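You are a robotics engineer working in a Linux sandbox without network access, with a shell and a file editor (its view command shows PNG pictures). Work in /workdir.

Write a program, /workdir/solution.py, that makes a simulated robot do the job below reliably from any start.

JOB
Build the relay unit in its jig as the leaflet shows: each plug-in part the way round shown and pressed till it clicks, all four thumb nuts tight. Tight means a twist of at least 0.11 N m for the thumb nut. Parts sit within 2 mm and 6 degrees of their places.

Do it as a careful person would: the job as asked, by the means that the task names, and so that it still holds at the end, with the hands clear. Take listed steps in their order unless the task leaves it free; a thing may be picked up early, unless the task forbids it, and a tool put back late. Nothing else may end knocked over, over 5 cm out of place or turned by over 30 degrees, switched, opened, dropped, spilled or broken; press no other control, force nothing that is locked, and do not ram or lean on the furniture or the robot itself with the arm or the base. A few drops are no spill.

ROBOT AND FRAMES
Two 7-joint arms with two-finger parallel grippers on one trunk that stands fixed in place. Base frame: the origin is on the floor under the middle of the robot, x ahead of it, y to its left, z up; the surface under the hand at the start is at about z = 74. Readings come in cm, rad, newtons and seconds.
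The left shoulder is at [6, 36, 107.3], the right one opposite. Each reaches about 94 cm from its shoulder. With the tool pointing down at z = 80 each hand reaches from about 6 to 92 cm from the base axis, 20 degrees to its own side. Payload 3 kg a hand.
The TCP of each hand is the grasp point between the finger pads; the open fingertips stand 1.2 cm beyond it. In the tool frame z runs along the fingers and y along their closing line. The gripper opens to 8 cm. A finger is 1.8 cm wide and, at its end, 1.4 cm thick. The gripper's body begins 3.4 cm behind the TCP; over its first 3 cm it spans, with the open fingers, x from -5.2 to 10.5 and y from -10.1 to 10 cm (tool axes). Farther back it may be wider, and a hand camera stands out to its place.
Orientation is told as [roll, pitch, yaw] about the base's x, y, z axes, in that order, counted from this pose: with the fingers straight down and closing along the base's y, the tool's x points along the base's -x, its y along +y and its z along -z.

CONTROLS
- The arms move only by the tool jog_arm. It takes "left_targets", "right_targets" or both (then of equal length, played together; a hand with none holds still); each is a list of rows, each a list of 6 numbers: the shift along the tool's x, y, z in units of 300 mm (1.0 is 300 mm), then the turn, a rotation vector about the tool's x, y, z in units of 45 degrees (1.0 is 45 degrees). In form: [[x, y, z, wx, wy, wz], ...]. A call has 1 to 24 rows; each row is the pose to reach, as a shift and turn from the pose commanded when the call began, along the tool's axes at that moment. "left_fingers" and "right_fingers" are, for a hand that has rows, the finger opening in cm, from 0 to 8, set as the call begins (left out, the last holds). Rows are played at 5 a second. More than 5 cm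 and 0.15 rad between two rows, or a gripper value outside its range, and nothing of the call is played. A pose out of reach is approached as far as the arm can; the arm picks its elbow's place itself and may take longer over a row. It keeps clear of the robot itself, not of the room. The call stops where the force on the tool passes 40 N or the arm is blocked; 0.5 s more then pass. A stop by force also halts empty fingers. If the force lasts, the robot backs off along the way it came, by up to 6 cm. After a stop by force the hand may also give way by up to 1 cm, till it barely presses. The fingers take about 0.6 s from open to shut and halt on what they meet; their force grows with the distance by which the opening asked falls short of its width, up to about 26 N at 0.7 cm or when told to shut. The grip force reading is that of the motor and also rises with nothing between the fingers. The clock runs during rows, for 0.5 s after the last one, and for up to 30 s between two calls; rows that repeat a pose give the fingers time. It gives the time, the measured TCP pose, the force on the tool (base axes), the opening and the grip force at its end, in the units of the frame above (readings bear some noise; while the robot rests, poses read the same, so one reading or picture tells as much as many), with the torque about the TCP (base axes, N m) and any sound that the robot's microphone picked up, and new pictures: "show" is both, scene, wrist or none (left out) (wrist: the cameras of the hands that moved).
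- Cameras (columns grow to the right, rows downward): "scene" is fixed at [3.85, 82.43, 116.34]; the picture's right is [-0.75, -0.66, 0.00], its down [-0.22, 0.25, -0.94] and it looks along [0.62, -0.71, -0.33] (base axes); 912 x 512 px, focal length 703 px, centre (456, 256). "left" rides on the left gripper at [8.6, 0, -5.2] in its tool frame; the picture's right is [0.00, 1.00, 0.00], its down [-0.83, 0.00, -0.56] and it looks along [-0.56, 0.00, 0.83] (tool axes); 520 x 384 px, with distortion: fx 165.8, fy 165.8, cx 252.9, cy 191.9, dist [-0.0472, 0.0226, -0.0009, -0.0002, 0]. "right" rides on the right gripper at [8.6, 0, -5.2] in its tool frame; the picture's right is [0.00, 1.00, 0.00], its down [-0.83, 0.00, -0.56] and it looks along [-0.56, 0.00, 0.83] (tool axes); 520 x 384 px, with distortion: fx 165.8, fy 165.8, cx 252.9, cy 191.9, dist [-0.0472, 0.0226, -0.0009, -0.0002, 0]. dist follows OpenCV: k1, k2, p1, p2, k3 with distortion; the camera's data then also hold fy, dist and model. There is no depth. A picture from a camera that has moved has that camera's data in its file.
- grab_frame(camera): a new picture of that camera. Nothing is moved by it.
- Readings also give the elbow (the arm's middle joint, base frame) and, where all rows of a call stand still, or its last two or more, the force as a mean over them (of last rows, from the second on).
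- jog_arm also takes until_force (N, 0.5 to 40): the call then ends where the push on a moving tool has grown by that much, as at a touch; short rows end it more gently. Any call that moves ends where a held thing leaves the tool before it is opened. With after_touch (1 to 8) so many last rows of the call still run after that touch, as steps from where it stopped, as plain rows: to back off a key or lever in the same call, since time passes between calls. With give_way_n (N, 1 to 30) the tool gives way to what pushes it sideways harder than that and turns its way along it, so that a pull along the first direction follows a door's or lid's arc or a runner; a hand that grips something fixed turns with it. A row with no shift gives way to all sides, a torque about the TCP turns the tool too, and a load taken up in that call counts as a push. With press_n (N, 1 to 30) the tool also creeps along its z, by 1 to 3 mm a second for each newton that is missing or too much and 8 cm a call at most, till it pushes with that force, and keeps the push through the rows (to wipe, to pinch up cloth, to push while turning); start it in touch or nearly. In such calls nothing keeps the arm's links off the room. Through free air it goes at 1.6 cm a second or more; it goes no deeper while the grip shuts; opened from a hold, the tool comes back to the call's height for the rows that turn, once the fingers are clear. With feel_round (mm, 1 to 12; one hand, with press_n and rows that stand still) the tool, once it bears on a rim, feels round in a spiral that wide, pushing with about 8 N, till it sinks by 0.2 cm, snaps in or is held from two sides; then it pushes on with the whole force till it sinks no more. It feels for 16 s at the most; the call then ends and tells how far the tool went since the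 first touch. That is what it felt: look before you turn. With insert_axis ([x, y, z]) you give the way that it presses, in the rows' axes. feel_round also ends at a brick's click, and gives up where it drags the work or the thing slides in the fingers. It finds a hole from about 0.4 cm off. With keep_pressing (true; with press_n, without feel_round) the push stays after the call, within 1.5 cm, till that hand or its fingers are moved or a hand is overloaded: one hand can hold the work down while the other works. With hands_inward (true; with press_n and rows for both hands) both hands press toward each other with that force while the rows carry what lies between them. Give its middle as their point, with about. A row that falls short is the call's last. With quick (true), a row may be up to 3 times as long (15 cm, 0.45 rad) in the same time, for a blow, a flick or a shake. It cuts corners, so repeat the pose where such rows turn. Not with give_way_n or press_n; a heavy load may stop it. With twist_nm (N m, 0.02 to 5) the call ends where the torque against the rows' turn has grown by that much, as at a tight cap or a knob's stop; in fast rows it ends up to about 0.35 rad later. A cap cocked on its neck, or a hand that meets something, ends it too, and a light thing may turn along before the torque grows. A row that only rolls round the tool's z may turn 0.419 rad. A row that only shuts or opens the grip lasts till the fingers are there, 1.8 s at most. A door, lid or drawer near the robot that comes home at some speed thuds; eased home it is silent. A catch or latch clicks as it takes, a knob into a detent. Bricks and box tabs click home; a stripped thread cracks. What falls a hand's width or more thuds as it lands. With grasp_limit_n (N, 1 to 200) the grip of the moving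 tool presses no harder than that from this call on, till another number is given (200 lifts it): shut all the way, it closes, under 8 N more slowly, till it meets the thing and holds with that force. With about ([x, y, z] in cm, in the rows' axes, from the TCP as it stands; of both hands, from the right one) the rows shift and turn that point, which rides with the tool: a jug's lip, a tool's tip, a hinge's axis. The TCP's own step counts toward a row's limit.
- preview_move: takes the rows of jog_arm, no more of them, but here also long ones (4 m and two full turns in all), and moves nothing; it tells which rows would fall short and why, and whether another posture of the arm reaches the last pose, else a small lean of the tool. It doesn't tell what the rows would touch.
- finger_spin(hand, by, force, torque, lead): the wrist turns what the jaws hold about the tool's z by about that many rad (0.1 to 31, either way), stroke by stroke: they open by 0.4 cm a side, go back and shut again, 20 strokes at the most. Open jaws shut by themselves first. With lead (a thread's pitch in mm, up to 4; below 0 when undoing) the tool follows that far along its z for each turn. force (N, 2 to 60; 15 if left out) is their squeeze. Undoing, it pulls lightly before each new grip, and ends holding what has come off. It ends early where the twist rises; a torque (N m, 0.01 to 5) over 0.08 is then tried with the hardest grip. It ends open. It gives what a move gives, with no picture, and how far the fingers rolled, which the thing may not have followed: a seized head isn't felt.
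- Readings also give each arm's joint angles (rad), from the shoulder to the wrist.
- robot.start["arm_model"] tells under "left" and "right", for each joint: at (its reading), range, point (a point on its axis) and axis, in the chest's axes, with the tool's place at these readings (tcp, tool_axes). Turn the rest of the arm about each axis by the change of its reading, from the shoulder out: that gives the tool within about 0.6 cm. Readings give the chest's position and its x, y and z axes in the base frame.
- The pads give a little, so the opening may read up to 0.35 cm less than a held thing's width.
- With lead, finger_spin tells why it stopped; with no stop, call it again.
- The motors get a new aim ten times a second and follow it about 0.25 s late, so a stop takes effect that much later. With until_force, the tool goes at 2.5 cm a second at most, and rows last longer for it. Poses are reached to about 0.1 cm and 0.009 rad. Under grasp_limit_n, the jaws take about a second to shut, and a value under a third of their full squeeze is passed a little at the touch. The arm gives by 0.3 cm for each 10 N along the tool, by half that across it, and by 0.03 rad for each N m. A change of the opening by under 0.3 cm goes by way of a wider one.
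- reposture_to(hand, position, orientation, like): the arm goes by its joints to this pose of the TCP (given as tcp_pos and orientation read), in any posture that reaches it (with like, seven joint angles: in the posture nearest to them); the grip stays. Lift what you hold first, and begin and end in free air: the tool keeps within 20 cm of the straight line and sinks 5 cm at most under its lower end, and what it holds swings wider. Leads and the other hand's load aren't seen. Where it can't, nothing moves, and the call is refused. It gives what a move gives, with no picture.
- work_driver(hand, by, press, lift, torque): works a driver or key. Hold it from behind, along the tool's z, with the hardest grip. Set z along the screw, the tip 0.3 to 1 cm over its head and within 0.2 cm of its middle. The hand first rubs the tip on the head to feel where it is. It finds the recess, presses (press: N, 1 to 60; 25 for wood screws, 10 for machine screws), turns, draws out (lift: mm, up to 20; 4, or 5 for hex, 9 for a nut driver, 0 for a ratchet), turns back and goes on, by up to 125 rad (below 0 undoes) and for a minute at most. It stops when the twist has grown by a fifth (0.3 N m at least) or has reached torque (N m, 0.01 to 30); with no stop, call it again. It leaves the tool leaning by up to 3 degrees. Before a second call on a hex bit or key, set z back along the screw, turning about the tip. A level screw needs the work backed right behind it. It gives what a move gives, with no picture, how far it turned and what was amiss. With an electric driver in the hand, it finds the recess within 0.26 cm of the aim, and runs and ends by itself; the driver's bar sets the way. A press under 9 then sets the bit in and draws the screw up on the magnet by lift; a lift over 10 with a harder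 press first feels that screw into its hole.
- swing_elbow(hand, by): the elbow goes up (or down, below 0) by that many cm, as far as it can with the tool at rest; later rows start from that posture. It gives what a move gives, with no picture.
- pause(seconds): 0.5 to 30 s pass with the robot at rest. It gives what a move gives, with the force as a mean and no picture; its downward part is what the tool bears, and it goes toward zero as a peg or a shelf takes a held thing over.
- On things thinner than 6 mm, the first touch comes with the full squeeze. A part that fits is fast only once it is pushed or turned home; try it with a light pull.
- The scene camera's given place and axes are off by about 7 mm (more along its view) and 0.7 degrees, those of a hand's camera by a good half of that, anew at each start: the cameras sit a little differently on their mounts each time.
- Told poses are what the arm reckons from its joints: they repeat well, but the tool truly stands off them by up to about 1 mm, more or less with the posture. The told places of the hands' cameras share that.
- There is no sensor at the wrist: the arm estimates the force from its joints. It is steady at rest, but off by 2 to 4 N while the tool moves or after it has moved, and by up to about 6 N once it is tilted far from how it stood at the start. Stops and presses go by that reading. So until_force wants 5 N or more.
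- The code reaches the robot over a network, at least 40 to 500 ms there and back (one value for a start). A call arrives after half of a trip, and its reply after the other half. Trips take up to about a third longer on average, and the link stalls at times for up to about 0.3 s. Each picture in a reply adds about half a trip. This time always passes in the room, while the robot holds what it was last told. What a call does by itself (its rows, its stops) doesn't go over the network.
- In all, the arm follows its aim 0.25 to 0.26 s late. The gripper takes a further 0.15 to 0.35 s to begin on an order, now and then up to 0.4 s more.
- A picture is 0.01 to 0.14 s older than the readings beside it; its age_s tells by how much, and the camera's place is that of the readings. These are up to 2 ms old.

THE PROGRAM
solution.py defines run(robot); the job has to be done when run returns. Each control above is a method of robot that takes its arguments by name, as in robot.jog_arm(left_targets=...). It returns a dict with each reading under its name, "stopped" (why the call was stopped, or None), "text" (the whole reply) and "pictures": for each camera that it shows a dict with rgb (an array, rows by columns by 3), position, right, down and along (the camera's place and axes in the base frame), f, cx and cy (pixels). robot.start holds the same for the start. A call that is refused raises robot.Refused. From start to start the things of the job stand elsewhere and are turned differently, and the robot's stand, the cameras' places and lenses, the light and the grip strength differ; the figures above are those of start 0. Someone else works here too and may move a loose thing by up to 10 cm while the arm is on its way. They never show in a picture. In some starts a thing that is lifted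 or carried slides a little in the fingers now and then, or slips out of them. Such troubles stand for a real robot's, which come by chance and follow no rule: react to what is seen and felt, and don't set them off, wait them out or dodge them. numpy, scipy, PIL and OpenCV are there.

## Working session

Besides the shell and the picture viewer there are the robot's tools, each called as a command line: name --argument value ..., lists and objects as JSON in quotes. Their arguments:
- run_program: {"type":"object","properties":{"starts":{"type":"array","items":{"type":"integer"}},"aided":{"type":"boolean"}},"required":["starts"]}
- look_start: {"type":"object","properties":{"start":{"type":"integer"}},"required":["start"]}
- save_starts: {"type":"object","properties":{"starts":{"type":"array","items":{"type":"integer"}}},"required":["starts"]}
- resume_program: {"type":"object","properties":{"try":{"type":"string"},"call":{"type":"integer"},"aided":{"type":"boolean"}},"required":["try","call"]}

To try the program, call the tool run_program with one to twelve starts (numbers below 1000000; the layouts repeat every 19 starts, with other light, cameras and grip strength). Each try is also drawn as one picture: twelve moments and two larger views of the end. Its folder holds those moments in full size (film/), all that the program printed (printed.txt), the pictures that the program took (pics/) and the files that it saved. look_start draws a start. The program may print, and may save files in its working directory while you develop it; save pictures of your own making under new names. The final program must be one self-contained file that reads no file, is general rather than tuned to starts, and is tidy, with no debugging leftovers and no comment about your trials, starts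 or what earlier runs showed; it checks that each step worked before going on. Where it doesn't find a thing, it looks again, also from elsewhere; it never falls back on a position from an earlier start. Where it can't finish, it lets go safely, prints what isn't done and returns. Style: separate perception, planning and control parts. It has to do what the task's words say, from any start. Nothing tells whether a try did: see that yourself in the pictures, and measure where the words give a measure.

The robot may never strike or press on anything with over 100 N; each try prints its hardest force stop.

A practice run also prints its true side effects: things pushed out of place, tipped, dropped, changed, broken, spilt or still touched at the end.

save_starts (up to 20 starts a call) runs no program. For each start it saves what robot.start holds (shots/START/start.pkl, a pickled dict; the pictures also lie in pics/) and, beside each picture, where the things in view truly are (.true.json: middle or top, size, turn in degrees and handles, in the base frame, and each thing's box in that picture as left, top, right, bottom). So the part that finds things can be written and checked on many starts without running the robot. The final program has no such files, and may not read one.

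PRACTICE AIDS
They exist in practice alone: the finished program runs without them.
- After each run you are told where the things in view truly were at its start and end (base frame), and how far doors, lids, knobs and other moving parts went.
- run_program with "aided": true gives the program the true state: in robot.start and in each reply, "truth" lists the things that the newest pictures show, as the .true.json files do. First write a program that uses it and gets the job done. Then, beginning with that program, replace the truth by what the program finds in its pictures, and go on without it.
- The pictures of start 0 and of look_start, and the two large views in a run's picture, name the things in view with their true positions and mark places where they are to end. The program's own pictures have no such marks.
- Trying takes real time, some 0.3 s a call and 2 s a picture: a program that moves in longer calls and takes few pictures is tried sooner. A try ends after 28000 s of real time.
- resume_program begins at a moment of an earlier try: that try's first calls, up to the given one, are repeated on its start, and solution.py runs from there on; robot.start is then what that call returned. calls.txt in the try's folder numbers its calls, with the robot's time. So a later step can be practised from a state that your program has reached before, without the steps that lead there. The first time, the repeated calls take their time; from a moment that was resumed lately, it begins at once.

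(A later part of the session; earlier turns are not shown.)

```bash
cd /workdir && cat src/c_views.py src/d_finding.py
```

```text
# =============================================================================================
# Perception
# =============================================================================================

MAT_COLOUR = np.array([101.0, 119.0, 133.0])
HUES = {'orange': (24, 10, 0.33), 'red': (0, 12, 0.35), 'yellow': (48, 10, 0.38),
        'brass': (52, 19, 0.25), 'green': (133, 24, 0.22), 'purple': (264, 22, 0.25),
        'blue': (216, 11, 0.48)}
COLOURS = [*HUES, 'black', 'dark', 'white', 'grey', 'hole', 'mark', 'motley', 'any']


def ramp(values, zero, one):
    return np.clip((values - zero) / (one - zero), 0, 1)


def likeness(rgb):
    """How much each balanced pixel looks like each of COLOURS, from 0 to 1."""
    hue, saturation, value = np.moveaxis(cv2.cvtColor(rgb, cv2.COLOR_RGB2HSV), 2, 0)
    chroma = saturation * value
    layers = [ramp(abs(wrapped(hue - centre)), 1.5 * width, 0.8 * width)
              * ramp(saturation, least - 0.08, least + 0.08) * ramp(chroma, 7, 16)
              for centre, width, least in HUES.values()]
    neutral, dull = ramp(saturation, 0.19, 0.1), ramp(chroma, 24, 13)
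    layers += [dull * ramp(value, 68, 42), dull * ramp(value, 95, 70), neutral * ramp(value, 62, 105),
               ramp(saturation, 0.3, 0.15) * ramp(value, 25, 50), *[np.full_like(value, 0.45)] * 4]
    return np.stack(layers, 2)


@functools.lru_cache(None)
def colour_codes(shape):
    """The index in COLOURS for each solid of a shape, and last that for a miss."""
    return np.array([COLOURS.index(colour) for colour in [*shape.colours, 'any']])


class View:
    """A picture from a hand's camera, with its lens, its place and the hand that is in the way."""

    def __init__(self, picture, side, opening, offset=np.zeros(3), mount=np.eye(4)):
        axes = np.c_[picture['right'], picture['down'], picture['along']]
        self.told = pose(Rotation.from_matrix(axes).as_matrix(), picture['position'] - offset)
        self.pose, self.tool = self.told @ mount, self.told @ inverse(HAND_CAMERA)
        self.side, self.opening = side, opening
        self.focal = np.array([picture['f'], picture['fy']])
        self.centre = np.array([picture['cx'], picture['cy']]) - 0.5
        self.distortion = np.array(picture['dist'], float)
        self.raw = np.asarray(picture['rgb'], np.uint8)
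        self.size = np.array(self.raw.shape[1::-1])
        self.gains = np.ones(3, np.float32)

    @property
    def eye(self):
        return self.pose[:3, 3]

    def move_by(self, offset):
        self.pose, self.tool = shift(*offset) @ self.pose, shift(*offset) @ self.tool

    @property
    def blockers(self):
        return [(PALM, self.tool), (fingers(round(self.opening, 1)), self.tool)]

    def likeness(self):
        return np.float16(likeness(cv2.GaussianBlur(self.raw * self.gains, (0, 0), 0.5)))

    def project(self, points):
        local = (points - self.eye) @ self.pose[:3, :3]
        depth = np.maximum(local[..., 2], 0.2 * length(local))
        x, y = local[..., 0] / depth, local[..., 1] / depth
        k1, k2, p1, p2, k3 = self.distortion
        square = x * x + y * y
        radial = 1 + square * (k1 + square * (k2 + square * k3))
        bent = [x * radial + 2 * p1 * x * y + p2 * (square + 2 * x * x),
                y * radial + 2 * p2 * x * y + p1 * (square + 2 * y * y)]
        return np.stack(bent, -1) * self.focal + self.centre

    def rays(self, pixels):
        bent = ((np.asarray(pixels, float) - self.centre) / self.focal).reshape(-1, 1, 2)
        flat = cv2.undistortPointsIter(bent, np.eye(3), self.distortion, None, None,
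                                       (cv2.TERM_CRITERIA_COUNT, 20, 0)).reshape(-1, 2)
        return unit(np.c_[flat, np.ones(len(flat))]) @ self.pose[:3, :3].T

    def contains(self, pixels, margin=3):
        return ((pixels > margin) & (pixels < self.size - 1 - margin)).all(-1)

    def sample(self, pixels):
        """Balanced colours at a 2-d array of pixel places."""
        return cv2.remap(self.raw, pixels.astype(np.float32), None, cv2.INTER_LINEAR,
                         borderMode=cv2.BORDER_REPLICATE).astype(np.float32) * self.gains

    def trace(self, rays, others=()):
        """How far each ray gets before the hand or another thing stops it, and that one's colour."""
        ranges, codes = np.full(len(rays), np.inf), np.full(len(rays), COLOURS.index('any'))
        for shape, place in [*self.blockers, *others]:
            towards = carry(place, shape.middle) - self.eye
            beside = towards @ towards - shape.radius ** 2
            near = np.flatnonzero(rays @ towards > (np.sqrt(beside) if beside > 0 else -np.inf))
            if len(near):
                reach, solids = shape.cast(carry(inverse(place), self.eye), rays[near] @ place[:3, :3])
                first = reach < ranges[near]
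                ranges[near[first]], codes[near[first]] = reach[first], colour_codes(shape)[solids[first]]
        return ranges, codes

    def sees(self, points, others=(), margin=3):
        """Which of the points are in the picture and not hidden."""
        seen, towards = self.contains(self.project(points), margin), points - self.eye
        seen[seen] = self.trace(unit(towards[seen]), others)[0] > length(towards[seen]) - 0.1
        return seen


@dataclass
class EdgeMatches:
    """Points of a shape's edges, and how far (pixels) from each the picture shows an edge."""
    points: np.ndarray
    slopes: np.ndarray
    offsets: np.ndarray
    weights: np.ndarray
    solids: np.ndarray
    is_outline: np.ndarray


def visible_edges(view, shape, place, others):
    """Edge points in sight: place, pixel, normal in the picture, solid, colours to either side."""
    eye = carry(inverse(place), view.eye)
    local, tangents, solids = shape.edges(eye)
    points = carry(place, local)
    pixels = view.project(points)
    along = view.project(carry(place, local + 0.01 * tangents)) - pixels
    ranges = length(local - eye)
    keep = view.contains(pixels) & (length(along) * ranges > 0.003 * view.focal[0])
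    keep[keep] = shape.cast(eye, unit(local[keep] - eye))[0] > ranges[keep] - 0.06
    if not keep.any():
        return None
    points, pixels, solids, ranges = points[keep], pixels[keep], solids[keep], ranges[keep]
    normals = unit(along[keep])[:, ::-1] * [1, -1]
    own, codes = colour_codes(shape)[solids], []
    keep, is_bordered = own != COLOURS.index('mark'), False
    for side in (-1, 1):
        beside = shape.cast(eye, view.rays(pixels + side * normals) @ place[:3, :3])[1]
        free, behind = view.trace(view.rays(pixels + 2 * side * normals), others)
        codes.append(np.where((beside < 0) & (behind == own) & (own < len(HUES)), own, colour_codes(shape)[beside]))
        keep, is_bordered = keep & (free > ranges - 0.4), is_bordered | (beside == solids)
    keep &= is_bordered
    return [each[keep] for each in (points, pixels, normals, solids, np.stack(codes, 1))] if keep.any() else None


def match_edges(view, shape, place, reach, others=()):
    """Looks across each visible edge of the shape, up to reach pixels, for the picture's edge."""
    edges = visible_edges(view, shape, place, others)
    if edges is None:
        return None
    points, pixels, normals, solids, codes = edges
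    offsets = np.arange(-np.ceil(reach) - 2, np.ceil(reach) + 2.1, 0.5)
    lines = pixels[:, None] + offsets[:, None] * normals[:, None]
    aside = normals[:, None, ::-1] * [1, -1]
    profiles = sum(view.sample(lines + k * aside) for k in (-1.2, -0.4, 0.4, 1.2)) / 4
    contrast = length(profiles[:, 5:-3] + profiles[:, 6:-2] - profiles[:, 3:-5] - profiles[:, 2:-6]) / 3
    offsets = offsets[4:-4]

    alike, rows = likeness(profiles), np.arange(len(points))
    first, second = alike[rows, :, codes[:, 0]], alike[rows, :, codes[:, 1]]
    is_outline = codes[:, 0] != codes[:, 1]
    change = first[:, :-8] - first[:, 8:] + second[:, 8:] - second[:, :-8]
    inner, outer = profiles[:, :-8].sum(2), profiles[:, 8:].sum(2)
    change += 3 * (inner - outer) / (inner + outer + 30) * np.diff(1.0 * (codes == COLOURS.index('black')))
    fitting = np.where(is_outline[:, None], np.clip(0.2 + change, 0.03, 1),
                       0.02 + first[:, :-8] * first[:, 8:])
    merit = contrast / (contrast + 8) * fitting
    merit[:, [0, -1]] = 0
    merit[:, 1:-1] *= (contrast[:, 1:-1] >= contrast[:, :-2]) & (contrast[:, 1:-1] > contrast[:, 2:])
    best = np.clip((merit * np.exp(-(offsets / reach) ** 2)).argmax(1), 1, len(offsets) - 2)
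    before, peak, after = (contrast[rows, best + k] for k in (-1, 0, 1))
    fine = np.clip(0.25 * (after - before) / np.maximum(2 * peak - before - after, 1e-6), -0.25, 0.25)
    slopes = np.stack([((view.project(points + 0.01 * axis) - pixels) * normals).sum(1) / 0.01
                       for axis in (X, Y, Z)], 1)
    weights = merit[rows, best] * ramp(peak, 1.0, 3.0) * np.where(is_outline, 1, 0.4)
    return EdgeMatches(points, slopes, offsets[best] + fine, weights, solids, is_outline)


def leverage(matches, frame):
    """Pixels by which the matched points move for a small step of a frame that carries them."""
    slopes = matches.slopes @ frame[:3, :3]
    return np.c_[slopes, np.cross(carry(inverse(frame), matches.points), slopes)]


def robust_solve(jacobian, offsets, weights, stiffness, pull, scale):
    """Least squares that ignores outliers; stiffness draws the unknowns towards pull."""
    step = np.zeros(len(pull))
    for width in (2 * scale, scale, scale, scale):
        trust = weights / (1 + ((offsets - jacobian @ step) / width) ** 2) ** 2 / max(scale, 0.7) ** 2
        information = jacobian.T @ (jacobian * trust[:, None]) + stiffness
        step = np.linalg.solve(information, jacobian.T @ (trust * offsets) + stiffness @ pull)
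    return step, information


@dataclass
class Fit:
    """A pose found from edges, the share of outline that the pictures bear out, and its spread."""
    pose: np.ndarray
    support: float = 0.0
    covariance: np.ndarray = field(default_factory=lambda: np.eye(6))


def stiffness_of(shifts, degrees, axes=np.eye(3)):
    """The weight of a prior that allows these shifts and turns about the given axes."""
    spreads = np.r_[np.ones(3) * shifts, np.radians(np.ones(3) * degrees)]
    both = np.kron(np.eye(2), axes)
    return both @ np.diag(spreads ** -2.0) @ both.T


def fit_pose(views, shape, guess, reaches=(6, 4, 2.5, 1.5), stiffness=None, others=(), prior=None):
    """Refines a pose until the shape's edges lie on those in the pictures."""
    place, prior = guess, guess if prior is None else prior
    full = np.eye(6 + 3 * len(views)) / 0.02 ** 2
    full[:6, :6] = stiffness_of(1.0, 20) if stiffness is None else stiffness
    for reach in reaches:
        found = [(k, match_edges(view, shape, place, reach, others)) for k, view in enumerate(views)]
        found = [(k, matches) for k, matches in found if matches is not None]
        if not found:
            return Fit(guess)
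        jacobian = np.vstack([np.c_[leverage(matches, place), np.kron(np.eye(len(views))[k], matches.slopes)]
                              for k, matches in found])
        offsets, weights, is_outline = (np.concatenate([getattr(matches, name) for _, matches in found])
                                        for name in ('offsets', 'weights', 'is_outline'))
        pull = np.r_[step_between(place, prior), np.zeros(3 * len(views))]
        step, information = robust_solve(jacobian, offsets, weights, full, pull, 0.5 * reach)
        place = place @ from_step(step[:6])
    borne_out = ramp(weights, 0.02, 0.15) * ramp(abs(offsets - jacobian @ step), 1.2, 0.5)
    support = borne_out[is_outline].sum() / max(is_outline.sum(), 8)
    return Fit(place, support, np.linalg.inv(information)[:6, :6])


def calibrate(views, jig):
    """Finds how a camera truly sits on its hand, and the jig's pose, from views all round the jig."""
    mount, count = np.eye(4), len(views)
    stiffness = block_diag(stiffness_of(2, 10), stiffness_of(0.5, 0.5), *[stiffness_of(0.03, 0.08)] * count)
    for reach in (10, 7, 5, 3, 2, 1.5, 1.5):
        found = [(k, match_edges(view, JIG, jig, reach)) for k, view in enumerate(views)]
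        found = [(k, matches, -leverage(matches, views[k].pose)) for k, matches in found if matches]
        jacobian = np.vstack([np.c_[leverage(matches, jig), of_camera, np.kron(np.eye(count)[k], of_camera)]
                              for k, matches, of_camera in found])
        offsets, weights = (np.concatenate([getattr(matches, name) for _, matches, _ in found])
                            for name in ('offsets', 'weights'))
        pull = np.r_[np.zeros(6), step_between(mount, np.eye(4)), np.zeros(6 * count)]
        step, _ = robust_solve(jacobian, offsets, weights, stiffness, pull, 0.5 * reach)
        jig, mount = jig @ from_step(step[:6]), mount @ from_step(step[6:12])
        for view in views:
            view.pose = view.told @ mount
    return mount, jig


LIKELY, CERTAIN = 0.5, 0.72


def plan_view(view, frame, width, depth, cell):
    """The picture as seen from above on a frame's x-y plane, and where it has anything to show."""
    x, y = np.meshgrid(spread(width / 2, cell), spread(depth / 2, cell))
    points = carry(frame, np.stack([x, y, 0 * x], -1))
    pixels = view.project(points)
    return view.sample(pixels), view.contains(pixels), points


def mat_gains(view, bench, others, otherwise=None):
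    """Gains that give the bench mat its true colour, if enough of it shows."""
    x, y = np.meshgrid(np.arange(MAT_LEFT + 2, MAT_RIGHT - 2), np.arange(BENCH_FRONT, BENCH_BACK - 2))
    points = carry(bench, np.c_[x.ravel(), y.ravel(), np.zeros(x.size)])
    points = points[length(points - view.eye) < 15 + 1.2 * (view.eye[2] - bench[2, 3])]
    points = points[view.sees(points, others, margin=15)]
    if len(points) < 40:
        return otherwise
    return np.float32(MAT_COLOUR / np.median(view.sample(view.project(points)[None])[0] / view.gains, 0))


def find_jig(views, table):
    """The jig is a bright plate in a dark frame; its studs tell the front from the back."""
    cell, guesses = 0.5, []
    grid = np.stack([*np.meshgrid(spread(13, cell), spread(13, cell)), np.zeros((52, 52))], -1)
    for view in views:
        rgb, _, points = plan_view(view, shift(62, 0, table + BASE_HEIGHT), 90, 110, cell)
        brightness = np.log(rgb.min(2) + 15)
        for yaw in range(-180, 0, 6):
            x, y, _ = np.moveaxis(abs(carry(turn(Z, -yaw), grid)), 2, 0)
            plate = (x < 8.7) & (y < 5.7)
            bars = [(x < 6.3) & (abs(y - 6.7) < 0.5), (y < 3.8) & (abs(x - 9.7) < 0.5)]
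            rim = plate & ((x > 7) | (y > 4))
            means = [cv2.filter2D(brightness, -1, np.float32(mask / mask.sum()))
                     for mask in (plate, rim, *bars)]
            score = np.minimum(*means[:2]) - np.maximum(*means[2:])
            best = np.unravel_index(score.argmax(), score.shape)
< truncated lines 291-296 >
...lambda fit: fit.support)


class Ballot:
    """Lets several pictures vote on the colour of each point in a box, leaving known things out."""

    def __init__(self, views, known, frame, low, high):
        axes = [np.arange(start, end, 0.4) for start, end in zip(low, high)]
        self.grid = np.float32(carry(frame, np.stack(np.meshgrid(*axes, indexing='ij'), -1)))
        points, self.voters = self.grid.reshape(-1, 3), []
        for view in views:
            coarse = np.stack(np.meshgrid(*(np.arange(0.5, size, 2) for size in view.size)), -1)
            free, codes = (each.reshape(coarse.shape[:2]) for each in view.trace(view.rays(coarse), known))
            pixels, ranges = view.project(points), length(points - view.eye)
            column, row = np.int16(np.clip(np.rint(pixels), 0, view.size - 1)).T
            seen = view.contains(pixels) & (ndimage.minimum_filter(free, 2)[row // 2, column // 2] > ranges - 0.6)
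            weights = np.float32(20 / np.maximum(ranges[seen], 20))
            self.voters.append((view, codes, seen, row[seen], column[seen], weights))

    def shares(self, colour):
        groups = [('orange', 'yellow', 'brass'), ('black', 'dark'), (colour,)]
        akin = [COLOURS.index(each) for each in ('motley', *next(group for group in groups if colour in group))]
        total, weight = np.zeros(self.grid[..., 0].size), np.full(self.grid[..., 0].size, 0.7)
        for view, codes, seen, row, column, weights in self.voters:
            alike = np.float32(view.likeness[..., COLOURS.index(colour)])[row, column]
            accounted = ndimage.maximum_filter(np.isin(codes, akin), 3)[row // 2, column // 2]
            counts = weights * (1 - accounted * ramp(alike, 0, 0.3))
            total[seen] += alike * counts
            weight[seen] += counts
        return (total / weight).reshape(self.grid.shape[:3])

    def spots(self, colour):
        """The middles of the small volumes that all pictures show in a colour, the clearest first."""
        share = self.shares(colour)
        contrast = ndimage.gaussian_filter(share, 0.7) - 0.7 * ndimage.uniform_filter(share, (15, 15, 1))
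        while contrast.max() > 0.12:
            peak = np.unravel_index(contrast.argmax(), contrast.shape)
            around = tuple(slice(max(index - 12, 0), index + 13) for index in peak[:2])
            excess = np.maximum(share[around] - 0.65 * share[peak], 0)
            blobs, _ = ndimage.label(excess > 0)
            excess *= blobs == blobs[peak[0] - around[0].start, peak[1] - around[1].start, peak[2]]
            spot = np.average(self.grid[around].reshape(-1, 3), 0, excess.ravel())
            for centre in (spot, self.grid[peak]):
                contrast[length(self.grid[:, :, 0, :2] - centre[:2]) < 1.7] = 0
            yield spot


class Patches:
    """The pixels round a spot in several pictures, for judging poses of a shape by colour."""

    def __init__(self, views, centre, radius, others):
        self.patches = []
        for view in views:
            distance = length(centre - view.eye)
            ball = view.project(centre + radius * unit(np.array(list(itertools.product((-1, 0, 1), repeat=3)))))
            low, high = np.maximum(ball.min(0), 0), np.minimum(ball.max(0), view.size)
            stride = max(1, int(np.sqrt(abs(np.prod(high - low)) / 900)))
            pixels = np.stack(np.meshgrid(*(np.arange(int(a), b, stride) for a, b in zip(low, high))), -1)
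            pixels = pixels[view.contains(pixels)].astype(int)
            if len(pixels):
                rays = view.rays(pixels)
                ranges, codes = view.trace(rays, others)
                alike = np.float32(view.likeness[pixels[:, 1], pixels[:, 0]])
                rival = np.maximum(alike[np.arange(len(codes)), codes], 0.5)
                area = (stride * distance / view.focal[0]) ** 2
                self.patches.append((view.eye, rays, ranges, (alike - 0.5 * (0.4 + rival)[:, None]) * area, area))

    def judge(self, shape, place, support=0.0):
        """A sighting whose gain is the area (square cm) that speaks for the pose less that against it."""
        gain = whole = 0.0
        for eye, rays, ranges, gains, area in self.patches:
            reach, solids = shape.cast(carry(inverse(place), eye), rays @ place[:3, :3])
            shown = np.flatnonzero(reach < np.minimum(ranges + 0.5, 1e3))
            codes = colour_codes(shape)[solids[shown]]
            telling = codes < COLOURS.index('hole')
            gain += gains[shown[telling], codes[telling]].sum()
            whole += area * telling.sum()
        return Sighting(place, gain, whole, support)


def best_views(views, point, others, count):
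    """The nearest views that see a point, from directions that differ."""
    probes = point + 0.5 * np.vstack([np.eye(3), -X, -Y])
    merits = {view: view.sees(probes, others, 8).mean() / length(point - view.eye) ** 2 for view in views}
    chosen = []
    while len(chosen) < count and merits and max(merits.values()) > 0:
        chosen.append(max(merits, key=merits.get))
        del merits[chosen[-1]]
        for view in merits:
            merits[view] *= min(1, 0.3 + length(unit(view.eye - point) - unit(chosen[-1].eye - point)))
    return chosen


def height_under(point, others):
    """The height of the first surface under a point."""
    return point[2] - min(shape.cast(carry(inverse(place), point), -place[None, 2, :3])[0][0]
                          for shape, place in others)


def resting_turns(kind):
    """The ways that a part can lie on a level surface: a list for each side, upright first."""
    sides = [turn(X, 0), turn(X, 90), turn(X, 180), turn(Y, 90), turn(X, -90), turn(Y, -90)]
    count = 1 if kind.is_plate else 3 - (0 in kind.symmetries) if kind.is_round else 6 - 2 * len(kind.symmetries)
    return [[turn(Z, yaw) @ side for yaw in range(0, 1 if kind.is_round and abs(side[2, 2]) > 0.5 else 360, 15)]
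            for side in sides[:count]]


def mark_contrast(views, kind, place, others):
    """How much lighter the marks on a part's top are than their places after a half turn."""
    marks = np.array([solid.centre for solid in kind.shape.solids[2:] if solid.colour in ('white', 'mark')])
    total, weight = 0.0, 1e-9
    for view in views if len(marks) and not kind.is_plate else ():
        points = carry(place, np.stack([marks, marks * [-1, -1, 1]]))
        seen = view.sees(points[0] + 0.1 * Z, others) & view.sees(points[1] + 0.1 * Z, others)
        lightness = np.log(view.sample(view.project(points)).min(2) + 10)
        towards = view.eye - points[0, 0]
        trust = ramp(unit(towards) @ place[:3, 2], 0.25, 0.7) / length(towards) ** 2
        total, weight = total + trust * (lightness[0] - lightness[1])[seen].sum(), weight + trust * seen.sum()
    return total / weight


def half_turns(kind, place):
    """The poses that differ from one by a half turn of the part's body."""
    body = kind.shape.solids[0].centre * [0, 0, 1]
    axes = [2] if kind.is_plate else [axis for axis in range(3) if axis not in kind.symmetries]
    return [place @ shift(*body) @ turn(np.eye(3)[axis], 180) @ shift(*-body)
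            for axis in (axes[:1] if kind.symmetries else axes)]


@dataclass(eq=False)
class Sighting:
    """A part's pose, how well the pictures' colours and edges bear it out, and how well it rests."""
    pose: np.ndarray
    gain: float
    area: float
    support: float = 0.0
    footing: float = 1.0

    @property
    def quality(self):
        return self.support + 2 * min(self.gain / max(self.area, 1) - 0.15, 0) - 0.4 * (1 - self.footing)

    @property
    def merit(self):
        return max(self.gain, 0) * (0.1 + self.support) * self.footing * (1.15 if lean(self.pose) < 30 else 1)


def can_bear(solid):
    """Whether a solid stops a part: pins pass through holes, and motley boxes only mark room to keep out of."""
    return solid.half[:2].max() > 0.3 and solid.colour != 'motley'


def footing(bulk, place, ground):
    """How credible a pose is: 1 where it rests on the ground, less where afloat or sunk into it."""
    if all(bulk.gap(shift(*0.2 * (Z + aside)) @ place, ground, 0.1) < -0.03 for aside in (0, X, -X, Y, -Y)):
        return 0.4
    return 0.75 if bulk.gap(place, ground, 0.4) > 0.25 else 1.0


def strongest(sightings, count):
    return sorted(sightings, key=lambda each: -each.gain)[:count]


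def climb(patches, shape, guess):
    """Slides and turns a guess on the level while that makes its colours fit better."""
    best = patches.judge(shape, guess)
    for size in (1, 1, 0.5, 0.5):
        middle = shift(*carry(best.pose, shape.middle))
        moves = [middle @ move @ inverse(middle) for step in (-size, size)
                 for move in (shift(x=0.45 * step), shift(y=0.45 * step), turn(Z, 8 * step))]
        best = max([best, *(patches.judge(shape, move @ best.pose) for move in moves)], key=lambda each: each.gain)
    return best


def settle(views, kind, guess, others):
    """Refines the pose of a resting part, and lays it level where the pictures allow that."""
    loose = stiffness_of([1, 1, 0.3], [10, 10, 20], guess[:3, :3].T)
    free = fit_pose(views, kind.shape, guess, (8, 6, 4, 2.5, 1.5) if kind.is_plate else (5, 3, 2, 1.5), loose, others)
    upwards = max((sign * axis for axis in free.pose[:3, :3].T for sign in SIDES), key=lambda axis: axis[2])
    if free.support < 0.4 or upwards[2] < np.cos(np.radians(1.2 if kind.is_plate else 13)):
        return free
    middle = carry(free.pose, kind.shape.middle)
    level = from_step(np.r_[middle, np.cross(upwards, Z)]) @ shift(*-middle) @ free.pose
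    gap = carry(level, kind.shape.corners)[:, 2].min() - height_under(middle, others)
    level[2, 3] -= gap if abs(gap) < 0.25 else 0
    firm = stiffness_of([1, 1, 0.06], [0.2, 0.2, 20], level[:3, :3].T)
    fit = fit_pose(views, kind.shape, level, (3, 2, 1.5), firm, others)
    return fit if fit.support > free.support - 0.07 else free


def nearest_twin(kind, place, reference):
    """Of the poses in which a symmetric part looks the same, the one nearest to the reference."""
    twins = [place, *(place @ shift(*kind.shape.middle) @ turn(np.eye(3)[axis], 180) @ shift(*-kind.shape.middle)
                      for axis in kind.symmetries)]
    if kind.is_round:
        twins = [twin @ turn(Z, heading(reference[:3, 1] @ twin[:3, :3]) - 90) for twin in twins]
    return min(twins, key=lambda twin: separation(twin, reference)[1])


def recognise(views, kind, spot, anchor, others, hints=()):
    """The likeliest pose of a part that has its anchor point at about the spot."""
    shape, views = kind.shape, best_views(views, spot, others, 4)
    patches = Patches(views, spot, length(shape.corners - anchor).max() + 0.8, others)
    level, bulk = height_under(spot + 0.2 * Z, others), Bulk([(shape, shift())])
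    ground = Bulk(others, can_bear)

    def rested(rotation):
        guess = shift(*spot) @ rotation @ shift(*-anchor)
        gap = carry(guess, bulk.points)[:, 2].min() - level
        return patches.judge(shape, shift(z=-min(gap, 0) if kind.is_plate else -gap) @ guess)

    def refined(guess):
        fit = settle(views, kind, guess, others)
        return replace(patches.judge(shape, fit.pose, fit.support), footing=footing(bulk, fit.pose, ground))

    guesses = [climb(patches, shape, max(map(rested, side), key=lambda each: each.gain).pose)
               for side in resting_turns(kind)]
    best = max([*(refined(each.pose) if each.gain > -0.05 * each.area else each for each in guesses),
                *map(refined, hints)], key=lambda each: each.merit)
    if 0.25 < best.quality < 0.8 and not kind.is_plate:
        propped = [rested(turn(turn(Z, bearing)[:3, 0], angle) @ pose(each.pose[:3, :3]))
                   for each in strongest(guesses, 3) for bearing in range(0, 360, 45) for angle in (22, 45)]
        best = max([best, *(refined(climb(patches, shape, each.pose).pose) for each in strongest(propped, 3))],
                   key=lambda each: each.merit)
    if best.merit > 0:
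        best = max([best, *map(refined, half_turns(kind, best.pose))], key=lambda each: each.merit)
    contrast = mark_contrast(views, kind, best.pose, others)
    best.pose = best.pose @ turn(Z, 180 if contrast < 0 else 0)
    best.support += 0.1 * ramp(contrast, 0.5, 1.0)
    standard = turn(Z, heading(best.pose[:3, 2])) @ turn(Y, min(lean(best.pose), 90))
    best.pose = nearest_twin(kind, best.pose, hints[0] if hints else standard)
    return best


def find_parts(views, ballot, kind, count, known):
    """Sightings of up to count parts of a kind, besides the known things."""
    sightings = []
    for telltale in (kind.shape.solids[index] for index in kind.telltales):
        taken = Bulk(known)
        spots = (spot for spot in ballot.spots(telltale.colour) if taken.distances(spot[None]).min() > 0.05)
        for spot in itertools.islice(spots, count + 6):
            if sum(each.quality > CERTAIN for each in sightings) >= count:
                break
            sighting = recognise(views, kind, spot, telltale.centre, known)
            middle = carry(sighting.pose, kind.shape.middle)
            if sighting.quality > LIKELY and taken.distances(middle[None]).min() > 0.2:
                same = [each for each in sightings if length(carry(each.pose, kind.shape.middle) - middle) < 1.1]
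                sightings = [*(each for each in sightings if each not in same),
                             max([sighting, *same], key=lambda each: each.quality)]
    return sorted(sightings, key=lambda each: -each.quality)[:count]


def find_leaflet(views, bench, others):
    """The middle of the foot of the leaflet, which stands somewhere behind the jig."""
    upright = stiffness_of([5, 5, 0.1], [0.1, 0.1, 10], (bench @ LEAFLET_TILT)[:3, :3].T)
    fits = [fit_pose(views, LEAFLET, bench @ shift(x, y) @ LEAFLET_TILT, (12, 8, 4, 2), upright, others)
            for x in range(-5, 20, 4) for y in (14, 17, 20)]
    return max(fits, key=lambda fit: fit.support).pose @ inverse(LEAFLET_TILT)


def fit_in_hand(view, kind, held, others):
    """Where a held part sits in the tool frame. It may have slid down between the pads."""
    place = view.tool @ held
    patches = Patches([view], carry(place, kind.shape.middle) - 0.6 * Z, kind.shape.radius + 1, others)

    def fitted(slide, play):
        between_pads = stiffness_of([0.05, 0.08, play], [0.5, 0.6, 0.5], held[:3, :3].T)
        fit = fit_pose([view], kind.shape, shift(z=-slide) @ place, (4, 2.5, 1.5, 1.5), between_pads, others)
        return patches.judge(kind.shape, fit.pose, fit.support)

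    def evidence(sighting):
        return sighting.support + (0 if kind.is_plate else sighting.gain / max(sighting.area, 0.5))

    firm = fitted(0, 0.1)
    slid = max((fitted(slide, 0.3) for slide in np.arange(-0.3, 1.3, 0.3)), key=evidence)
    best = slid if evidence(slid) > evidence(firm) + 0.1 else firm
    return Fit(inverse(view.tool) @ best.pose, best.support)
```

```bash
cd /workdir && cat src/e_scene.py src/f_planning.py src/g_grips.py
```

```text
@dataclass(eq=False)
class Part:
    kind: Kind
    pose: np.ndarray
    seat: tuple = None

    @property
    def middle(self):
        return carry(self.pose, self.kind.shape.middle)

    @property
    def placed(self):
        return self.kind.shape, self.pose


class Scene:
    """What is known to be where, which parts have gone astray, and which arm had a mishap at which pose."""

    def __init__(self, jig):
        self.leaflet, self.parts, self.lost, self.mishaps = None, [], [], []
        self.anchor(jig)

    def anchor(self, jig):
        self.jig = shift(*jig[:3, 3]) @ turn(Z, heading(jig[:, 0]))
        self.bench = self.jig @ shift(z=-BASE_HEIGHT)

    def things(self, *without):
        """Shape and pose of everything but the given parts; the bench top comes first."""
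        return [*((shape, self.bench @ place) for shape, place in FURNITURE), (JIG, self.jig),
                *((shape, self.leaflet @ place) for shape, place in LEAFLET_BULK if self.leaflet is not None),
                *(part.placed for part in self.parts if part not in without)]

    def loose(self, kind=None):
        return [part for part in self.parts if part.seat is None and kind in (None, part.kind)]

    def fitted(self, kind=None):
        return [part for part in self.parts if part.seat is not None and kind in (None, part.kind)]

    def open_seats(self, kind):
        return [seat for seat in kind.seats if seat not in [part.seat for part in self.fitted(kind)]]

    def missing(self, kind):
        return len(self.open_seats(kind)) - len(self.loose(kind))

    def discover(self, views, around=None):
        """Adds the missing parts that the pictures show, on the whole bench or around a point."""
        low, high = np.array([BENCH_LEFT, BENCH_FRONT, 0.3]), np.array([BENCH_RIGHT, BENCH_BACK, 4.2])
        if around is not None:
            x, y, _ = carry(inverse(self.bench), around)
            low[:2], high = np.maximum(low[:2], (x - 18, y - 18)), np.r_[np.minimum(high[:2], (x + 18, y + 18)), 8.5]
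        for plates in (True, False):
            kinds = [kind for kind in BUILD_ORDER if kind.is_plate == plates and self.missing(kind)]
            ballot = kinds and Ballot(views, self.things(), self.bench, low, high)
            for kind in sorted(kinds, key=lambda each: len(each.telltales)):
                self.parts += [Part(kind, sighting.pose) for sighting in
                               find_parts(views, ballot, kind, self.missing(kind), self.things())]

    def lose(self, part, since=None):
        """Notes where to look for a part: at its last place, and along its way from an earlier one."""
        way = (part.pose if since is None else since)[:2, 3] - part.pose[:2, 3]
        self.parts.remove(part)
        self.lost += [(part.kind, np.r_[part.middle[:2] + share * way, self.bench[2, 3] + 1])
                      for share in np.linspace(0, 1, 1 + int(np.ceil((length(way) - 6) / 20)))]

    def confirm(self, views, part):
        """Refines a loose part's pose from close pictures, and tells how sure it is that the part is there."""
        anchor = part.kind.shape.solids[part.kind.telltales[0]].centre
        sighting = recognise(views, part.kind, carry(part.pose, anchor), anchor, self.things(part), [part.pose])
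        if sighting.quality > LIKELY:
            part.pose = sighting.pose
        return sighting.quality

    def doubt(self, point):
        """Gives up the poses of the loose parts round a point, so that they are looked for anew."""
        for part in self.loose():
            if length(part.middle - point) < 12:
                self.lose(part)

    def seat_under(self, part):
        """The open seat that a part stands in or just over, or None."""
        offsets = {seat: part.pose[:3, 3] - carry(self.jig, seat) for seat in self.open_seats(part.kind)}
        return next((seat for seat, offset in offsets.items()
                     if length(offset[:2]) < 0.25 and offset[2] < 0.7 and lean(part.pose) < 8), None)

    def shows_seated(self, views, part):
        """Whether the pictures show a part at the pose that it was just given."""
        fit = fit_pose(views, *part.placed, (5, 3, 2, 1.5), stiffness_of(0.15, 2), self.things(part))
        distance, angle = separation(fit.pose, part.pose)
        return fit.support > LIKELY and distance < 0.25 and angle < (1.2 if part.kind.is_plate else 5)

    def mark_fitted(self, part, seat):
        part.seat, part.pose = seat, nearest_twin(part.kind, self.jig @ shift(*seat), part.pose)

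    def seat_pose(self, views, part, seat):
        """Where the pictures put a seat: sockets go by the board, all else by the base and its studs."""
        carrier = self.fitted(MAIN_BOARD)[0] if part.kind.clicks else None
        shape, place = carrier.placed if carrier else (JIG, self.jig)
        others = [each for each in self.things(carrier) if each[0] is not JIG]
        fit = fit_pose(views, shape, place, (4, 2.5, 1.5, 1.5), stiffness_of(0.08, 0.15), others)
        return (fit.pose if fit.support > 0.45 else place) @ shift(*seat) @ shift(z=-BOARD_TOP if carrier else 0)


# =============================================================================================
# Planning
# =============================================================================================

UPPER_ARM, FOREARM, FOREARM_BEND = 32.66, 39.28, np.radians(12.1)
WRIST_OFFSET, TOOL_LENGTH = 8.8, 20.7
HAND_BULK = Bulk(HAND_BODY)


@functools.lru_cache
def finger_bulk(opening):
    return Bulk([(fingers(opening), shift())])


@dataclass
class Posture:
    """An arm with its elbow up. The roll is the last joint's angle from its middle, in degrees,
    and sideways is the sine of the tool's lean out of the arm's plane."""
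    elbow: np.ndarray
    wrist: np.ndarray
    stretch: float
    wrist_bend: float
    roll: float
    sideways: float

    def is_feasible(self, in_passing=False):
        nearest = 26 + 20 * ramp(self.sideways, 0.35, 0.75) - 6 * in_passing
        return (nearest < self.stretch < 71.4 + 0.2 * in_passing and abs(self.roll) < 152 + 6 * in_passing
                and -12 - 10 * in_passing < self.wrist_bend < 165)

    @property
    def strain(self):
        return float(ramp(self.stretch, 66, 71.4) + ramp(self.wrist_bend, 20, -12)
                     + ramp(abs(self.roll), 100, 160) + 5 * self.sideways ** 2 * ramp(self.stretch, 66, 40))


class Reach:
    """What one arm can reach."""

    def __init__(self, side, readings):
        model = readings['arm_model'][side]
        self.side, self.sign = side, 1 if side == 'left' else -1
        self.shoulder = np.array(readings['chest position']) + model['point'][0]
        self.middle_yaw = self.sign * np.degrees(np.mean(model['range'][6]))

    def posture(self, tool):
        axis = tool[:3, 2]
        flange = tool[:3, 3] - TOOL_LENGTH * axis
        outwards = unit((flange - self.shoulder) * [1, 1, 0])
        forearm = unit(outwards - Z)
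        for _ in range(8):
            ahead = forearm + 0.35 * ramp(forearm @ axis, 0.7, 0.95) * unit(outwards + Z)
            back = -unit(ahead - (ahead @ axis) * axis)
            span = flange + WRIST_OFFSET * back - self.shoulder
            stretch, outwards = length(span), unit(span * [1, 1, 0])
            cosine = (FOREARM ** 2 + stretch ** 2 - UPPER_ARM ** 2) / (2 * FOREARM * stretch)
            slope = np.arcsin(span[2] / stretch) - np.arccos(np.clip(cosine, -1, 1))
            forearm = outwards * np.cos(slope - FOREARM_BEND) + Z * np.sin(slope - FOREARM_BEND)
        wrist = self.shoulder + span
        yaw = np.degrees(np.arctan2(back @ tool[:3, 1], back @ tool[:3, 0]))
        return Posture(wrist - FOREARM * (outwards * np.cos(slope) + Z * np.sin(slope)), wrist, stretch,
                       np.degrees(np.arctan2(-forearm @ back, forearm @ axis)),
                       wrapped(yaw - self.middle_yaw), abs(np.cross(outwards, axis)[2]))

    def coordinates(self, tool):
        """Position, tilt and yaw of the tool, the yaw counted the way that the wrist can go."""
        swing = np.cross(-Z, tool[:3, 2])
        tilt = unit(swing) * np.arctan2(length(swing), -tool[2, 2])
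        yaw = heading(Rotation.from_rotvec(-tilt).apply(-tool[:3, 0]))
        posture = self.posture(tool)
        expected = heading(posture.wrist - self.shoulder) + self.middle_yaw + posture.roll
        return np.r_[tool[:3, 3], tilt[:2], np.radians(expected + wrapped(yaw - expected))]


def from_coordinates(values):
    return from_step(np.r_[values[:5], 0]) @ turn(Z, np.degrees(values[5])) @ DOWN


def along_path(corners, stride, angle):
    """Coordinates at even steps along straight legs; the first corner is left out."""
    steps = []
    for start, end in zip(corners, corners[1:]):
        count = int(np.ceil(max(length((end - start)[:3]) / stride, length((end - start)[3:]) / angle)))
        steps += [start + (end - start) * (k + 1) / count for k in range(count)]
    return steps


class Clearance:
    """Tells how much room an arm has among given obstacles."""

    def __init__(self, reach, obstacles):
        self.reach, self.bulk = reach, Bulk(obstacles)

    def of_fingers(self, tool, opening, enough=2.0):
        return finger_bulk(round(opening, 1)).gap(tool, self.bulk, enough)

    def of_arm(self, tool, enough=3.0, in_passing=False):
        """The least gap of the hand's body and the forearm; negative where out of reach."""
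        posture = self.reach.posture(tool)
        if not posture.is_feasible(in_passing):
            return -1.0
        links = np.linspace(posture.wrist, posture.elbow, 8)
        return HAND_BULK.gap(tool, self.bulk, min(enough, self.bulk.distances(links).min() - 8))

    def of_all(self, tool, opening, load=None, in_passing=False):
        gap = min(self.of_arm(tool, 2.0, in_passing), self.of_fingers(tool, opening))
        return gap if load is None else min(gap, load.gap(tool, self.bulk, 2.0))

    def routes(self, start, goal, opening, load=None, least_height=0.0):
        """The corners of free ways between two tool poses, the lowest first."""
        first, last = self.reach.coordinates(start), self.reach.coordinates(goal)
        tight = [self.of_all(tool, opening, load, True) - 0.15 for tool in (start, goal)]

        @functools.lru_cache(None)
        def is_free(one, other):
            for values in along_path([np.array(one), np.array(other)], 1.5, 0.15):
                needed = min(1.3, *(min(gap, 0.5) + 0.25 * length((values - end)[:2]) + 2 * length((values - end)[3:])
                                    for gap, end in zip(tight, (first, last))))
                if self.of_all(from_coordinates(values), opening, load, True) < needed:
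                    return False
            return True

        def drawn_in(values, distance, height):
            towards = unit((self.reach.shoulder - values[:3]) * [1, 1, 0])
            far = ramp(length((self.reach.shoulder - values[:3])[:2]), 40, 62)
            return np.r_[values[:2] + distance * far * towards[:2], height, values[3:]]

        for rise, distance, upright in sorted(
                itertools.product((0, 2, 4, 7, 11, 17), (0, 6, 14, 24), (False, True)),
                key=lambda way: way[0] + 0.6 * way[1] + 5 * way[2]):
            height = max(first[2], last[2], least_height) + rise
            ends = [[drawn_in(end, 0, min(height, end[2] + 4) if distance else height),
                     drawn_in(end, distance, height)] for end in (first, last)]
            middle = (ends[0][1] + ends[1][1]) / 2 * [1, 1, 1, not upright, not upright, 1]
            corners = [first, *ends[0], middle, *ends[1][::-1], last]
            if all(is_free(tuple(one), tuple(other)) for one, other in zip(corners, corners[1:])):
                yield corners

    def viewpoints(self, target, distance, yaw, pitch, opening=8.0):
        """Free tool poses that aim the hand's camera at a point, nearest to the wish first."""
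        choices = itertools.product(range(-180, 180, 20), (0, -15, 15, -30, 30, -45), (0, 3, 7, 12))
        for swing, tip, farther in sorted(choices, key=lambda c: abs(c[0]) / 12 + abs(c[1]) / 8 + c[2]):
            tool = turn(Z, yaw + swing) @ turn(Y, pitch + tip) @ DOWN
            tool[:3, 3] = target - carry(tool @ HAND_CAMERA, (distance + farther) * Z)
            if abs(pitch + tip) <= 35 and self.of_all(tool, opening) >= 1.5:
                yield tool


FINGERTIP, RELEASE_SLACK = 1.2, 0.4
PAD_POINTS = np.array([(x, 0, 0.33 + z) for x in spread(0.8, 0.2) for z in spread(0.87, 0.1)])


@dataclass(eq=False)
class Grip:
    """A way to hold a part: the tool's pose in the part's frame, and how deep the fingers reach."""
    tool: np.ndarray
    width: float
    depth: float
    cost: float
    is_square: bool = True


@dataclass
class Transfer:
    """A plan to take a part to its seat or, with no seat, to a spot where it is easier to grip."""
    side: str
    part: Part
    grip: Grip
    goal: np.ndarray
    cost: float
    seat: tuple = None


def grip_yaws(kind):
    return range(0, 360, 15 if kind.is_round else 90)


@functools.lru_cache(None)
def grips(kind, yaw, pitch):
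    """The ways to hold a part's handle from one direction, the firmest first."""
    if kind.is_round and yaw:
        return [Grip(turn(Z, yaw) @ grip.tool, grip.width, grip.depth, grip.cost) for grip in grips(kind, 0, pitch)]
    half = kind.handle.half[[1, 0, 2] if yaw % 180 == 90 else [0, 1, 2]]
    handle, facing, result = shift(*kind.handle.centre) @ turn(Z, yaw), turn(Y, pitch) @ DOWN, []
    surface = (half / np.maximum(abs(facing[:3, 2]), 1e-6)).min()
    for depth, aside in itertools.product((1.5, 1.2, 0.9, 0.75, 0.6, 0.4), (0, -0.4, 0.4, -0.8, 0.8, -1.2, 1.2)):
        local = facing @ shift(aside, 0, depth - surface - FINGERTIP)
        contact = (abs(carry(local, PAD_POINTS)) < half).all(1).mean()
        off_axis = aside and (kind.is_plate or kind.is_round and abs(np.cos(np.radians(pitch))) > 0.8)
        if contact > 0.1 and depth <= 2 * surface + 0.01 and not off_axis:
            result.append(Grip(handle @ local, 2 * half[1], depth, 0.8 / contact + abs(aside)))
    if kind.is_plate:
        plate = Bulk([(Shape([solid for solid in kind.shape.solids if solid is not kind.handle], 50), shift())])
        result = [grip for grip in result if finger_bulk(round(grip.width + 1.4, 1)).gap(grip.tool, plate) > 0.18]
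    return sorted(result, key=lambda grip: grip.cost)


def rough_grips(part, reach):
    """Grips of any sort, also askew or off centre, that can fetch a part from a tight or far place."""
    kind, cell = part.kind, 0.2
    body = Bulk([(Shape([kind.handle], 50) if kind.is_plate else kind.shape, shift())])
    points = np.array(list(itertools.product(*(np.linspace(low, high, int((high - low) / 0.14) + 2)
                                               for low, high in zip(body.low, body.high)))))
    points = carry(part.pose, points[body.distances(points).min(0) < 0.01])
    square = heading(min(part.pose[:3, 2::-1].T, key=lambda axis: round(abs(axis[2]), 1)))
    for yaw, pitch in itertools.product(range(0, 360, 15), range(-56, 57, 8)):
        frame = shift(*points.mean(0)) @ turn(Z, square + yaw) @ turn(Y, pitch) @ DOWN
        local = carry(inverse(frame), points)
        places = itertools.product((1.5, 1.1, 0.8, 0.55), (0, -0.6, 0.6, -1.2, 1.2, -1.8, 1.8))
        for depth, aside in places if reach.posture(frame @ shift(z=-2)).is_feasible() else ():
            tip = local[:, 2].min() + depth
            band = local[(abs(local[:, 0] - aside) < 0.95) & (local[:, 2] < tip)]
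            contact = len(np.unique(np.floor(band[:, ::2] / cell) @ (1, 100))) * cell ** 2 / 3.5
            for sweep in () if contact < 0.18 else (0,) if aside else (0, -1, 1, -2, 2):
                low, high = band[:, 1].min(), band[:, 1].max()
                tool = frame @ shift(aside, (low + high) / 2 + sweep, tip - FINGERTIP)
                cost = 0.8 / contact + abs(aside) + 2 * abs(sweep) + abs(pitch) / 15 + abs(wrapped(4 * yaw)) / 40
                if high - low + 2 * abs(sweep) < 7.5:
                    yield Grip(inverse(part.pose) @ tool, high - low + 2 * abs(sweep), depth, cost, False)


def clears_level(tool, opening, level):
    """Whether the whole hand stays above a level."""
    return ((HAND_BULK.points @ tool[2, :3]).min() + tool[2, 3] > level + 0.25
            and (finger_bulk(round(opening, 1)).points @ tool[2, :3]).min() + tool[2, 3] > level + 0.1)


class TransferPlanner:
    """Works out how one arm can take one part, and bring it to a seat or set it down somewhere else."""

    def __init__(self, reach, scene, part, ignore=()):
        self.reach, self.scene, self.part, self.kind = reach, scene, part, part.kind
        self.clearance = Clearance(reach, scene.things(part, *ignore))
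        self.far_side = float(ramp(-reach.sign * part.middle[1], -10, 30))

    def arm_cost(self, tool, slack=0.0):
        """How awkward it is for the arm to come to a pose and leave it; inf where it can't."""
        room = np.inf
        for each in (tool, tool @ shift(z=-3.5), shift(z=4) @ tool):
            room = min(room, self.clearance.of_arm(each, 1.2))
            if room < 0.25 - slack:
                return np.inf
        mishaps = sum(side == self.reach.side and np.less(separation(place, tool), (2 + lean(tool @ DOWN) / 5, 25)).all()
                      for side, place in self.scene.mishaps)
        return 2 * ramp(room, 1.2, 0.25) + self.reach.posture(tool).strain + (3 * mishaps if mishaps < 3 else np.inf)

    def finger_room(self, tool, opening):
        if not (clears_level(tool, opening, self.scene.bench[2, 3] - 0.1) and self.reach.posture(tool).is_feasible()):
            return -1.0
        return min(self.clearance.of_fingers(tool @ shift(z=-back), opening, 0.6) for back in (0, 1.5))

    def opening_for(self, grip):
        """The widest handy opening with which to come down round the part."""
        tool = self.part.pose @ grip.tool
        enough = min(self.finger_room(tool, grip.width + 0.5) - 0.03, 0.25)
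        slack = next((each for each in (1.4, 0.9) if self.finger_room(tool, grip.width + each) > enough), 0.5)
        return min(grip.width + slack, 8.0)

    def pick_cost(self, grip, slack=0.0):
        tool = self.part.pose @ grip.tool
        room = self.finger_room(tool, grip.width + 0.5)
        cost = self.arm_cost(tool, slack) + ramp(room, 0.35, 0.1) if room > 0.1 - slack else np.inf
        return cost + ramp(self.opening_for(grip) - grip.width, 1.4, 0.5) if np.isfinite(cost) else cost

    def put_cost(self, tool, width, slack=0.0):
        room = self.finger_room(tool, width + RELEASE_SLACK)
        return self.arm_cost(tool, slack) + ramp(room, 0.4, 0.1) if room > 0.08 - slack else np.inf

    def cheapest(self, choices, destination, limit, patience=8):
        """The best of the first workable choices. Each is a cost, a grip, and more to find its destination."""
        best, workable = None, 0
        for cost, grip, *more in sorted(choices, key=lambda choice: choice[0] + choice[1].cost):
            cost += grip.cost + self.far_side
            if cost >= limit or workable >= (patience if best else 150):
                break
            cost += self.pick_cost(grip)
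            workable += np.isfinite(cost)
            if cost < limit:
                extra, goal, seat = destination(grip, *more)
                if cost + extra < limit:
                    best = Transfer(self.reach.side, self.part, grip, goal, cost + extra, seat)
                    limit = best.cost - 0.05
        return best

    def to_seat(self, limit=np.inf):
        """The best transfer straight to an open seat, if one costs less than the limit."""
        kind = self.kind
        spins = range(0, 360, 15 if kind.is_round else 180 if kind.symmetries else 360)
        goals = [(self.scene.jig @ shift(*seat) @ turn(Z, spin), seat)
                 for seat in self.scene.open_seats(kind) for spin in spins]

        @functools.lru_cache(None)
        def cost_at(numbers, width):
            tool = np.reshape(numbers, (4, 4))
            passed = [tool @ turn(Z, roll) for roll in (-60, 60)] if kind is THUMB_NUT else [shift(z=kind.entry) @ tool]
            return self.put_cost(tool, width) + sum(map(self.arm_cost, passed)) / 2

        def destination(grip):
            return min(((cost_at(tuple((goal @ grip.tool).round(3).ravel()), grip.width), goal, seat)
                        for goal, seat in goals), key=lambda option: option[0])

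        most_lean = 0 if kind is THUMB_NUT else 40 if kind.is_plate else 20
        choices = [(abs(pitch) / 5, grip) for pitch in range(-most_lean, most_lean + 1, 10)
                   for yaw in grip_yaws(kind) for grip in grips(kind, yaw, pitch) if grip.cost < 2.6]
        return self.cheapest(choices, destination, limit, 40) if lean(self.part.pose) < 50 else None

    def free_spots(self, wanted):
        """Points on the bench in front of the jig with about the wanted room, and how far out of the way."""
        places = np.array([(x, y, 0) for x in range(-39, 43, 3) for y in range(-31, -11, 3)], float)
        places = places[places[:, 1] - self.kind.shape.radius > BENCH_FRONT]
        spots = carry(self.scene.bench, places)
        room = Bulk(self.scene.things(self.part)[1:]).distances(spots + 0.3 * Z).min(0)
        costs = length(places - (0, -17, 0)) / 12 + np.maximum(wanted - room, 0)
        return [(spots[k], costs[k] - costs.min()) for k in np.argsort(costs)[:40]
                if room[k] > self.kind.shape.radius + 0.3]

    def set_down(self, spots, grip, rest):
        """A free pose for the part, turned by rest and then about the vertical, and what it costs."""
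        rest = shift(z=-Bulk([(self.kind.shape, rest)]).low[2]) @ rest
        rest = turn(Z, -heading((rest @ grip.tool)[:3, 1])) @ rest
        options, best = [], (np.inf, None, None)
        spots = spots[:12 if lean(rest @ grip.tool) > 160 else None] if clears_level(rest @ grip.tool, grip.width, 0) else ()
        for (spot, cost), yaw in itertools.product(spots, range(0, 360, 30)):
            goal = shift(*spot) @ turn(Z, yaw) @ rest
            posture = self.reach.posture(goal @ grip.tool)
            options += [(cost + posture.strain, cost, goal)] if posture.is_feasible() else []
        for least, cost, goal in sorted(options, key=lambda option: option[0])[:120]:
            if least + 2 * (lean(goal @ grip.tool) < 150) < best[0] - 0.2:
                best = min(best, (cost + self.put_cost(goal @ grip.tool, grip.width), goal, None), key=lambda each: each[0])
        return best

    def approaches(self, step):
        """Yaw and pitch of the grips that come from above, and how awkward each is."""
        for yaw, pitch in itertools.product(grip_yaws(self.kind), range(-180, 180, step)):
            facing = self.part.pose @ turn(Z, yaw) @ turn(Y, pitch)
            if lean(facing) < 62:
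                yield yaw, pitch, lean(facing) / 30 + 6 * abs(facing[2, 1])

    def to_upright(self, limit=np.inf):
        """The best transfer that stands the part upright in the open; one on its head is laid on its side."""
        tipped = lean(self.part.pose)
        tilts = (90, 94) if tipped > 135 else (0,) if tipped < 50 else (0, 10, 20, 28) if self.kind is THUMB_NUT else (0, 4)
        choices = [(cost + (abs(pitch) - tilt) / 30 + (tilt - tilts[0]) / 8, grip,
                    turn(Y, -np.sign(pitch) * tilt) @ turn(Z, -yaw))
                   for yaw, pitch, cost in self.approaches(6 if tipped < 50 else 3) for tilt in tilts
                   if 0 <= abs(pitch) - tilt < 66 for grip in grips(self.kind, yaw, pitch)]
        spots = self.free_spots(self.kind.shape.radius + 3)
        return self.cheapest(choices, functools.partial(self.set_down, spots), limit)

    def to_open(self, limit=np.inf):
        """The best transfer that lays the part, on the side that it lies on, where there is much room."""
        upwards = max((sign * axis for axis in self.part.pose[:3, :3].T for sign in SIDES), key=lambda axis: axis[2])
        swing = np.cross(upwards, Z)
        rest = from_step(np.r_[0, 0, 0, unit(swing) * np.arcsin(length(swing))]) @ pose(self.part.pose[:3, :3])
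        choices = [(0, grip, rest) for grip in rough_grips(self.part, self.reach)]
        spots = [(spot, cost) for spot, cost in self.free_spots(11) if length(spot - self.part.middle) > 5]
        return self.cheapest(choices, functools.partial(self.set_down, spots), limit)


def in_the_way(scene, part, place):
    """The loose parts that a part would meet between a pose and 6 cm above it."""
    bulk = Bulk([(part.kind.shape, shift())])
    return [other for other in scene.loose() if other is not part and length(other.middle - place[:3, 3]) < 24
            and any(bulk.gap(shift(z=rise) @ place, Bulk([other.placed]), 0.5) < -0.03
                    for rise in np.arange(0.5, 6, 0.35))]


def plan_transfer(scene, reaches, parts):
    """The next move towards fitting one of these loose parts, or None."""
    def first_possible(movers, methods, ignore=()):
        planners = [TransferPlanner(reach, scene, part, ignore) for part in movers for reach in reaches]
        for method in methods:
            best = None
            for planner in planners:
                best = method(planner, best.cost if best else np.inf) or best
            if best:
                return best
        return None

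    aside = TransferPlanner.to_upright, TransferPlanner.to_open
    onward = TransferPlanner.to_seat, *aside
    transfer = first_possible(parts, onward)
    if transfer:
        blocking = [other for place in (transfer.part.pose, transfer.goal)
                    for other in in_the_way(scene, transfer.part, place)]
        return first_possible(blocking, aside) or transfer
    if not parts:
        return None
    near = {other: Bulk([other.placed]).distances([part.middle for part in parts]).min()
            for other in scene.loose() if other not in parts}
    blocking = [other for other in sorted(near, key=near.get, reverse=True) if near[other] < 13]
    if not first_possible(parts, onward, blocking):
        return None
    for other in list(blocking):
        if first_possible(parts, onward, [each for each in blocking if each is not other]):
            blocking.remove(other)
    return first_possible(blocking, aside)
```

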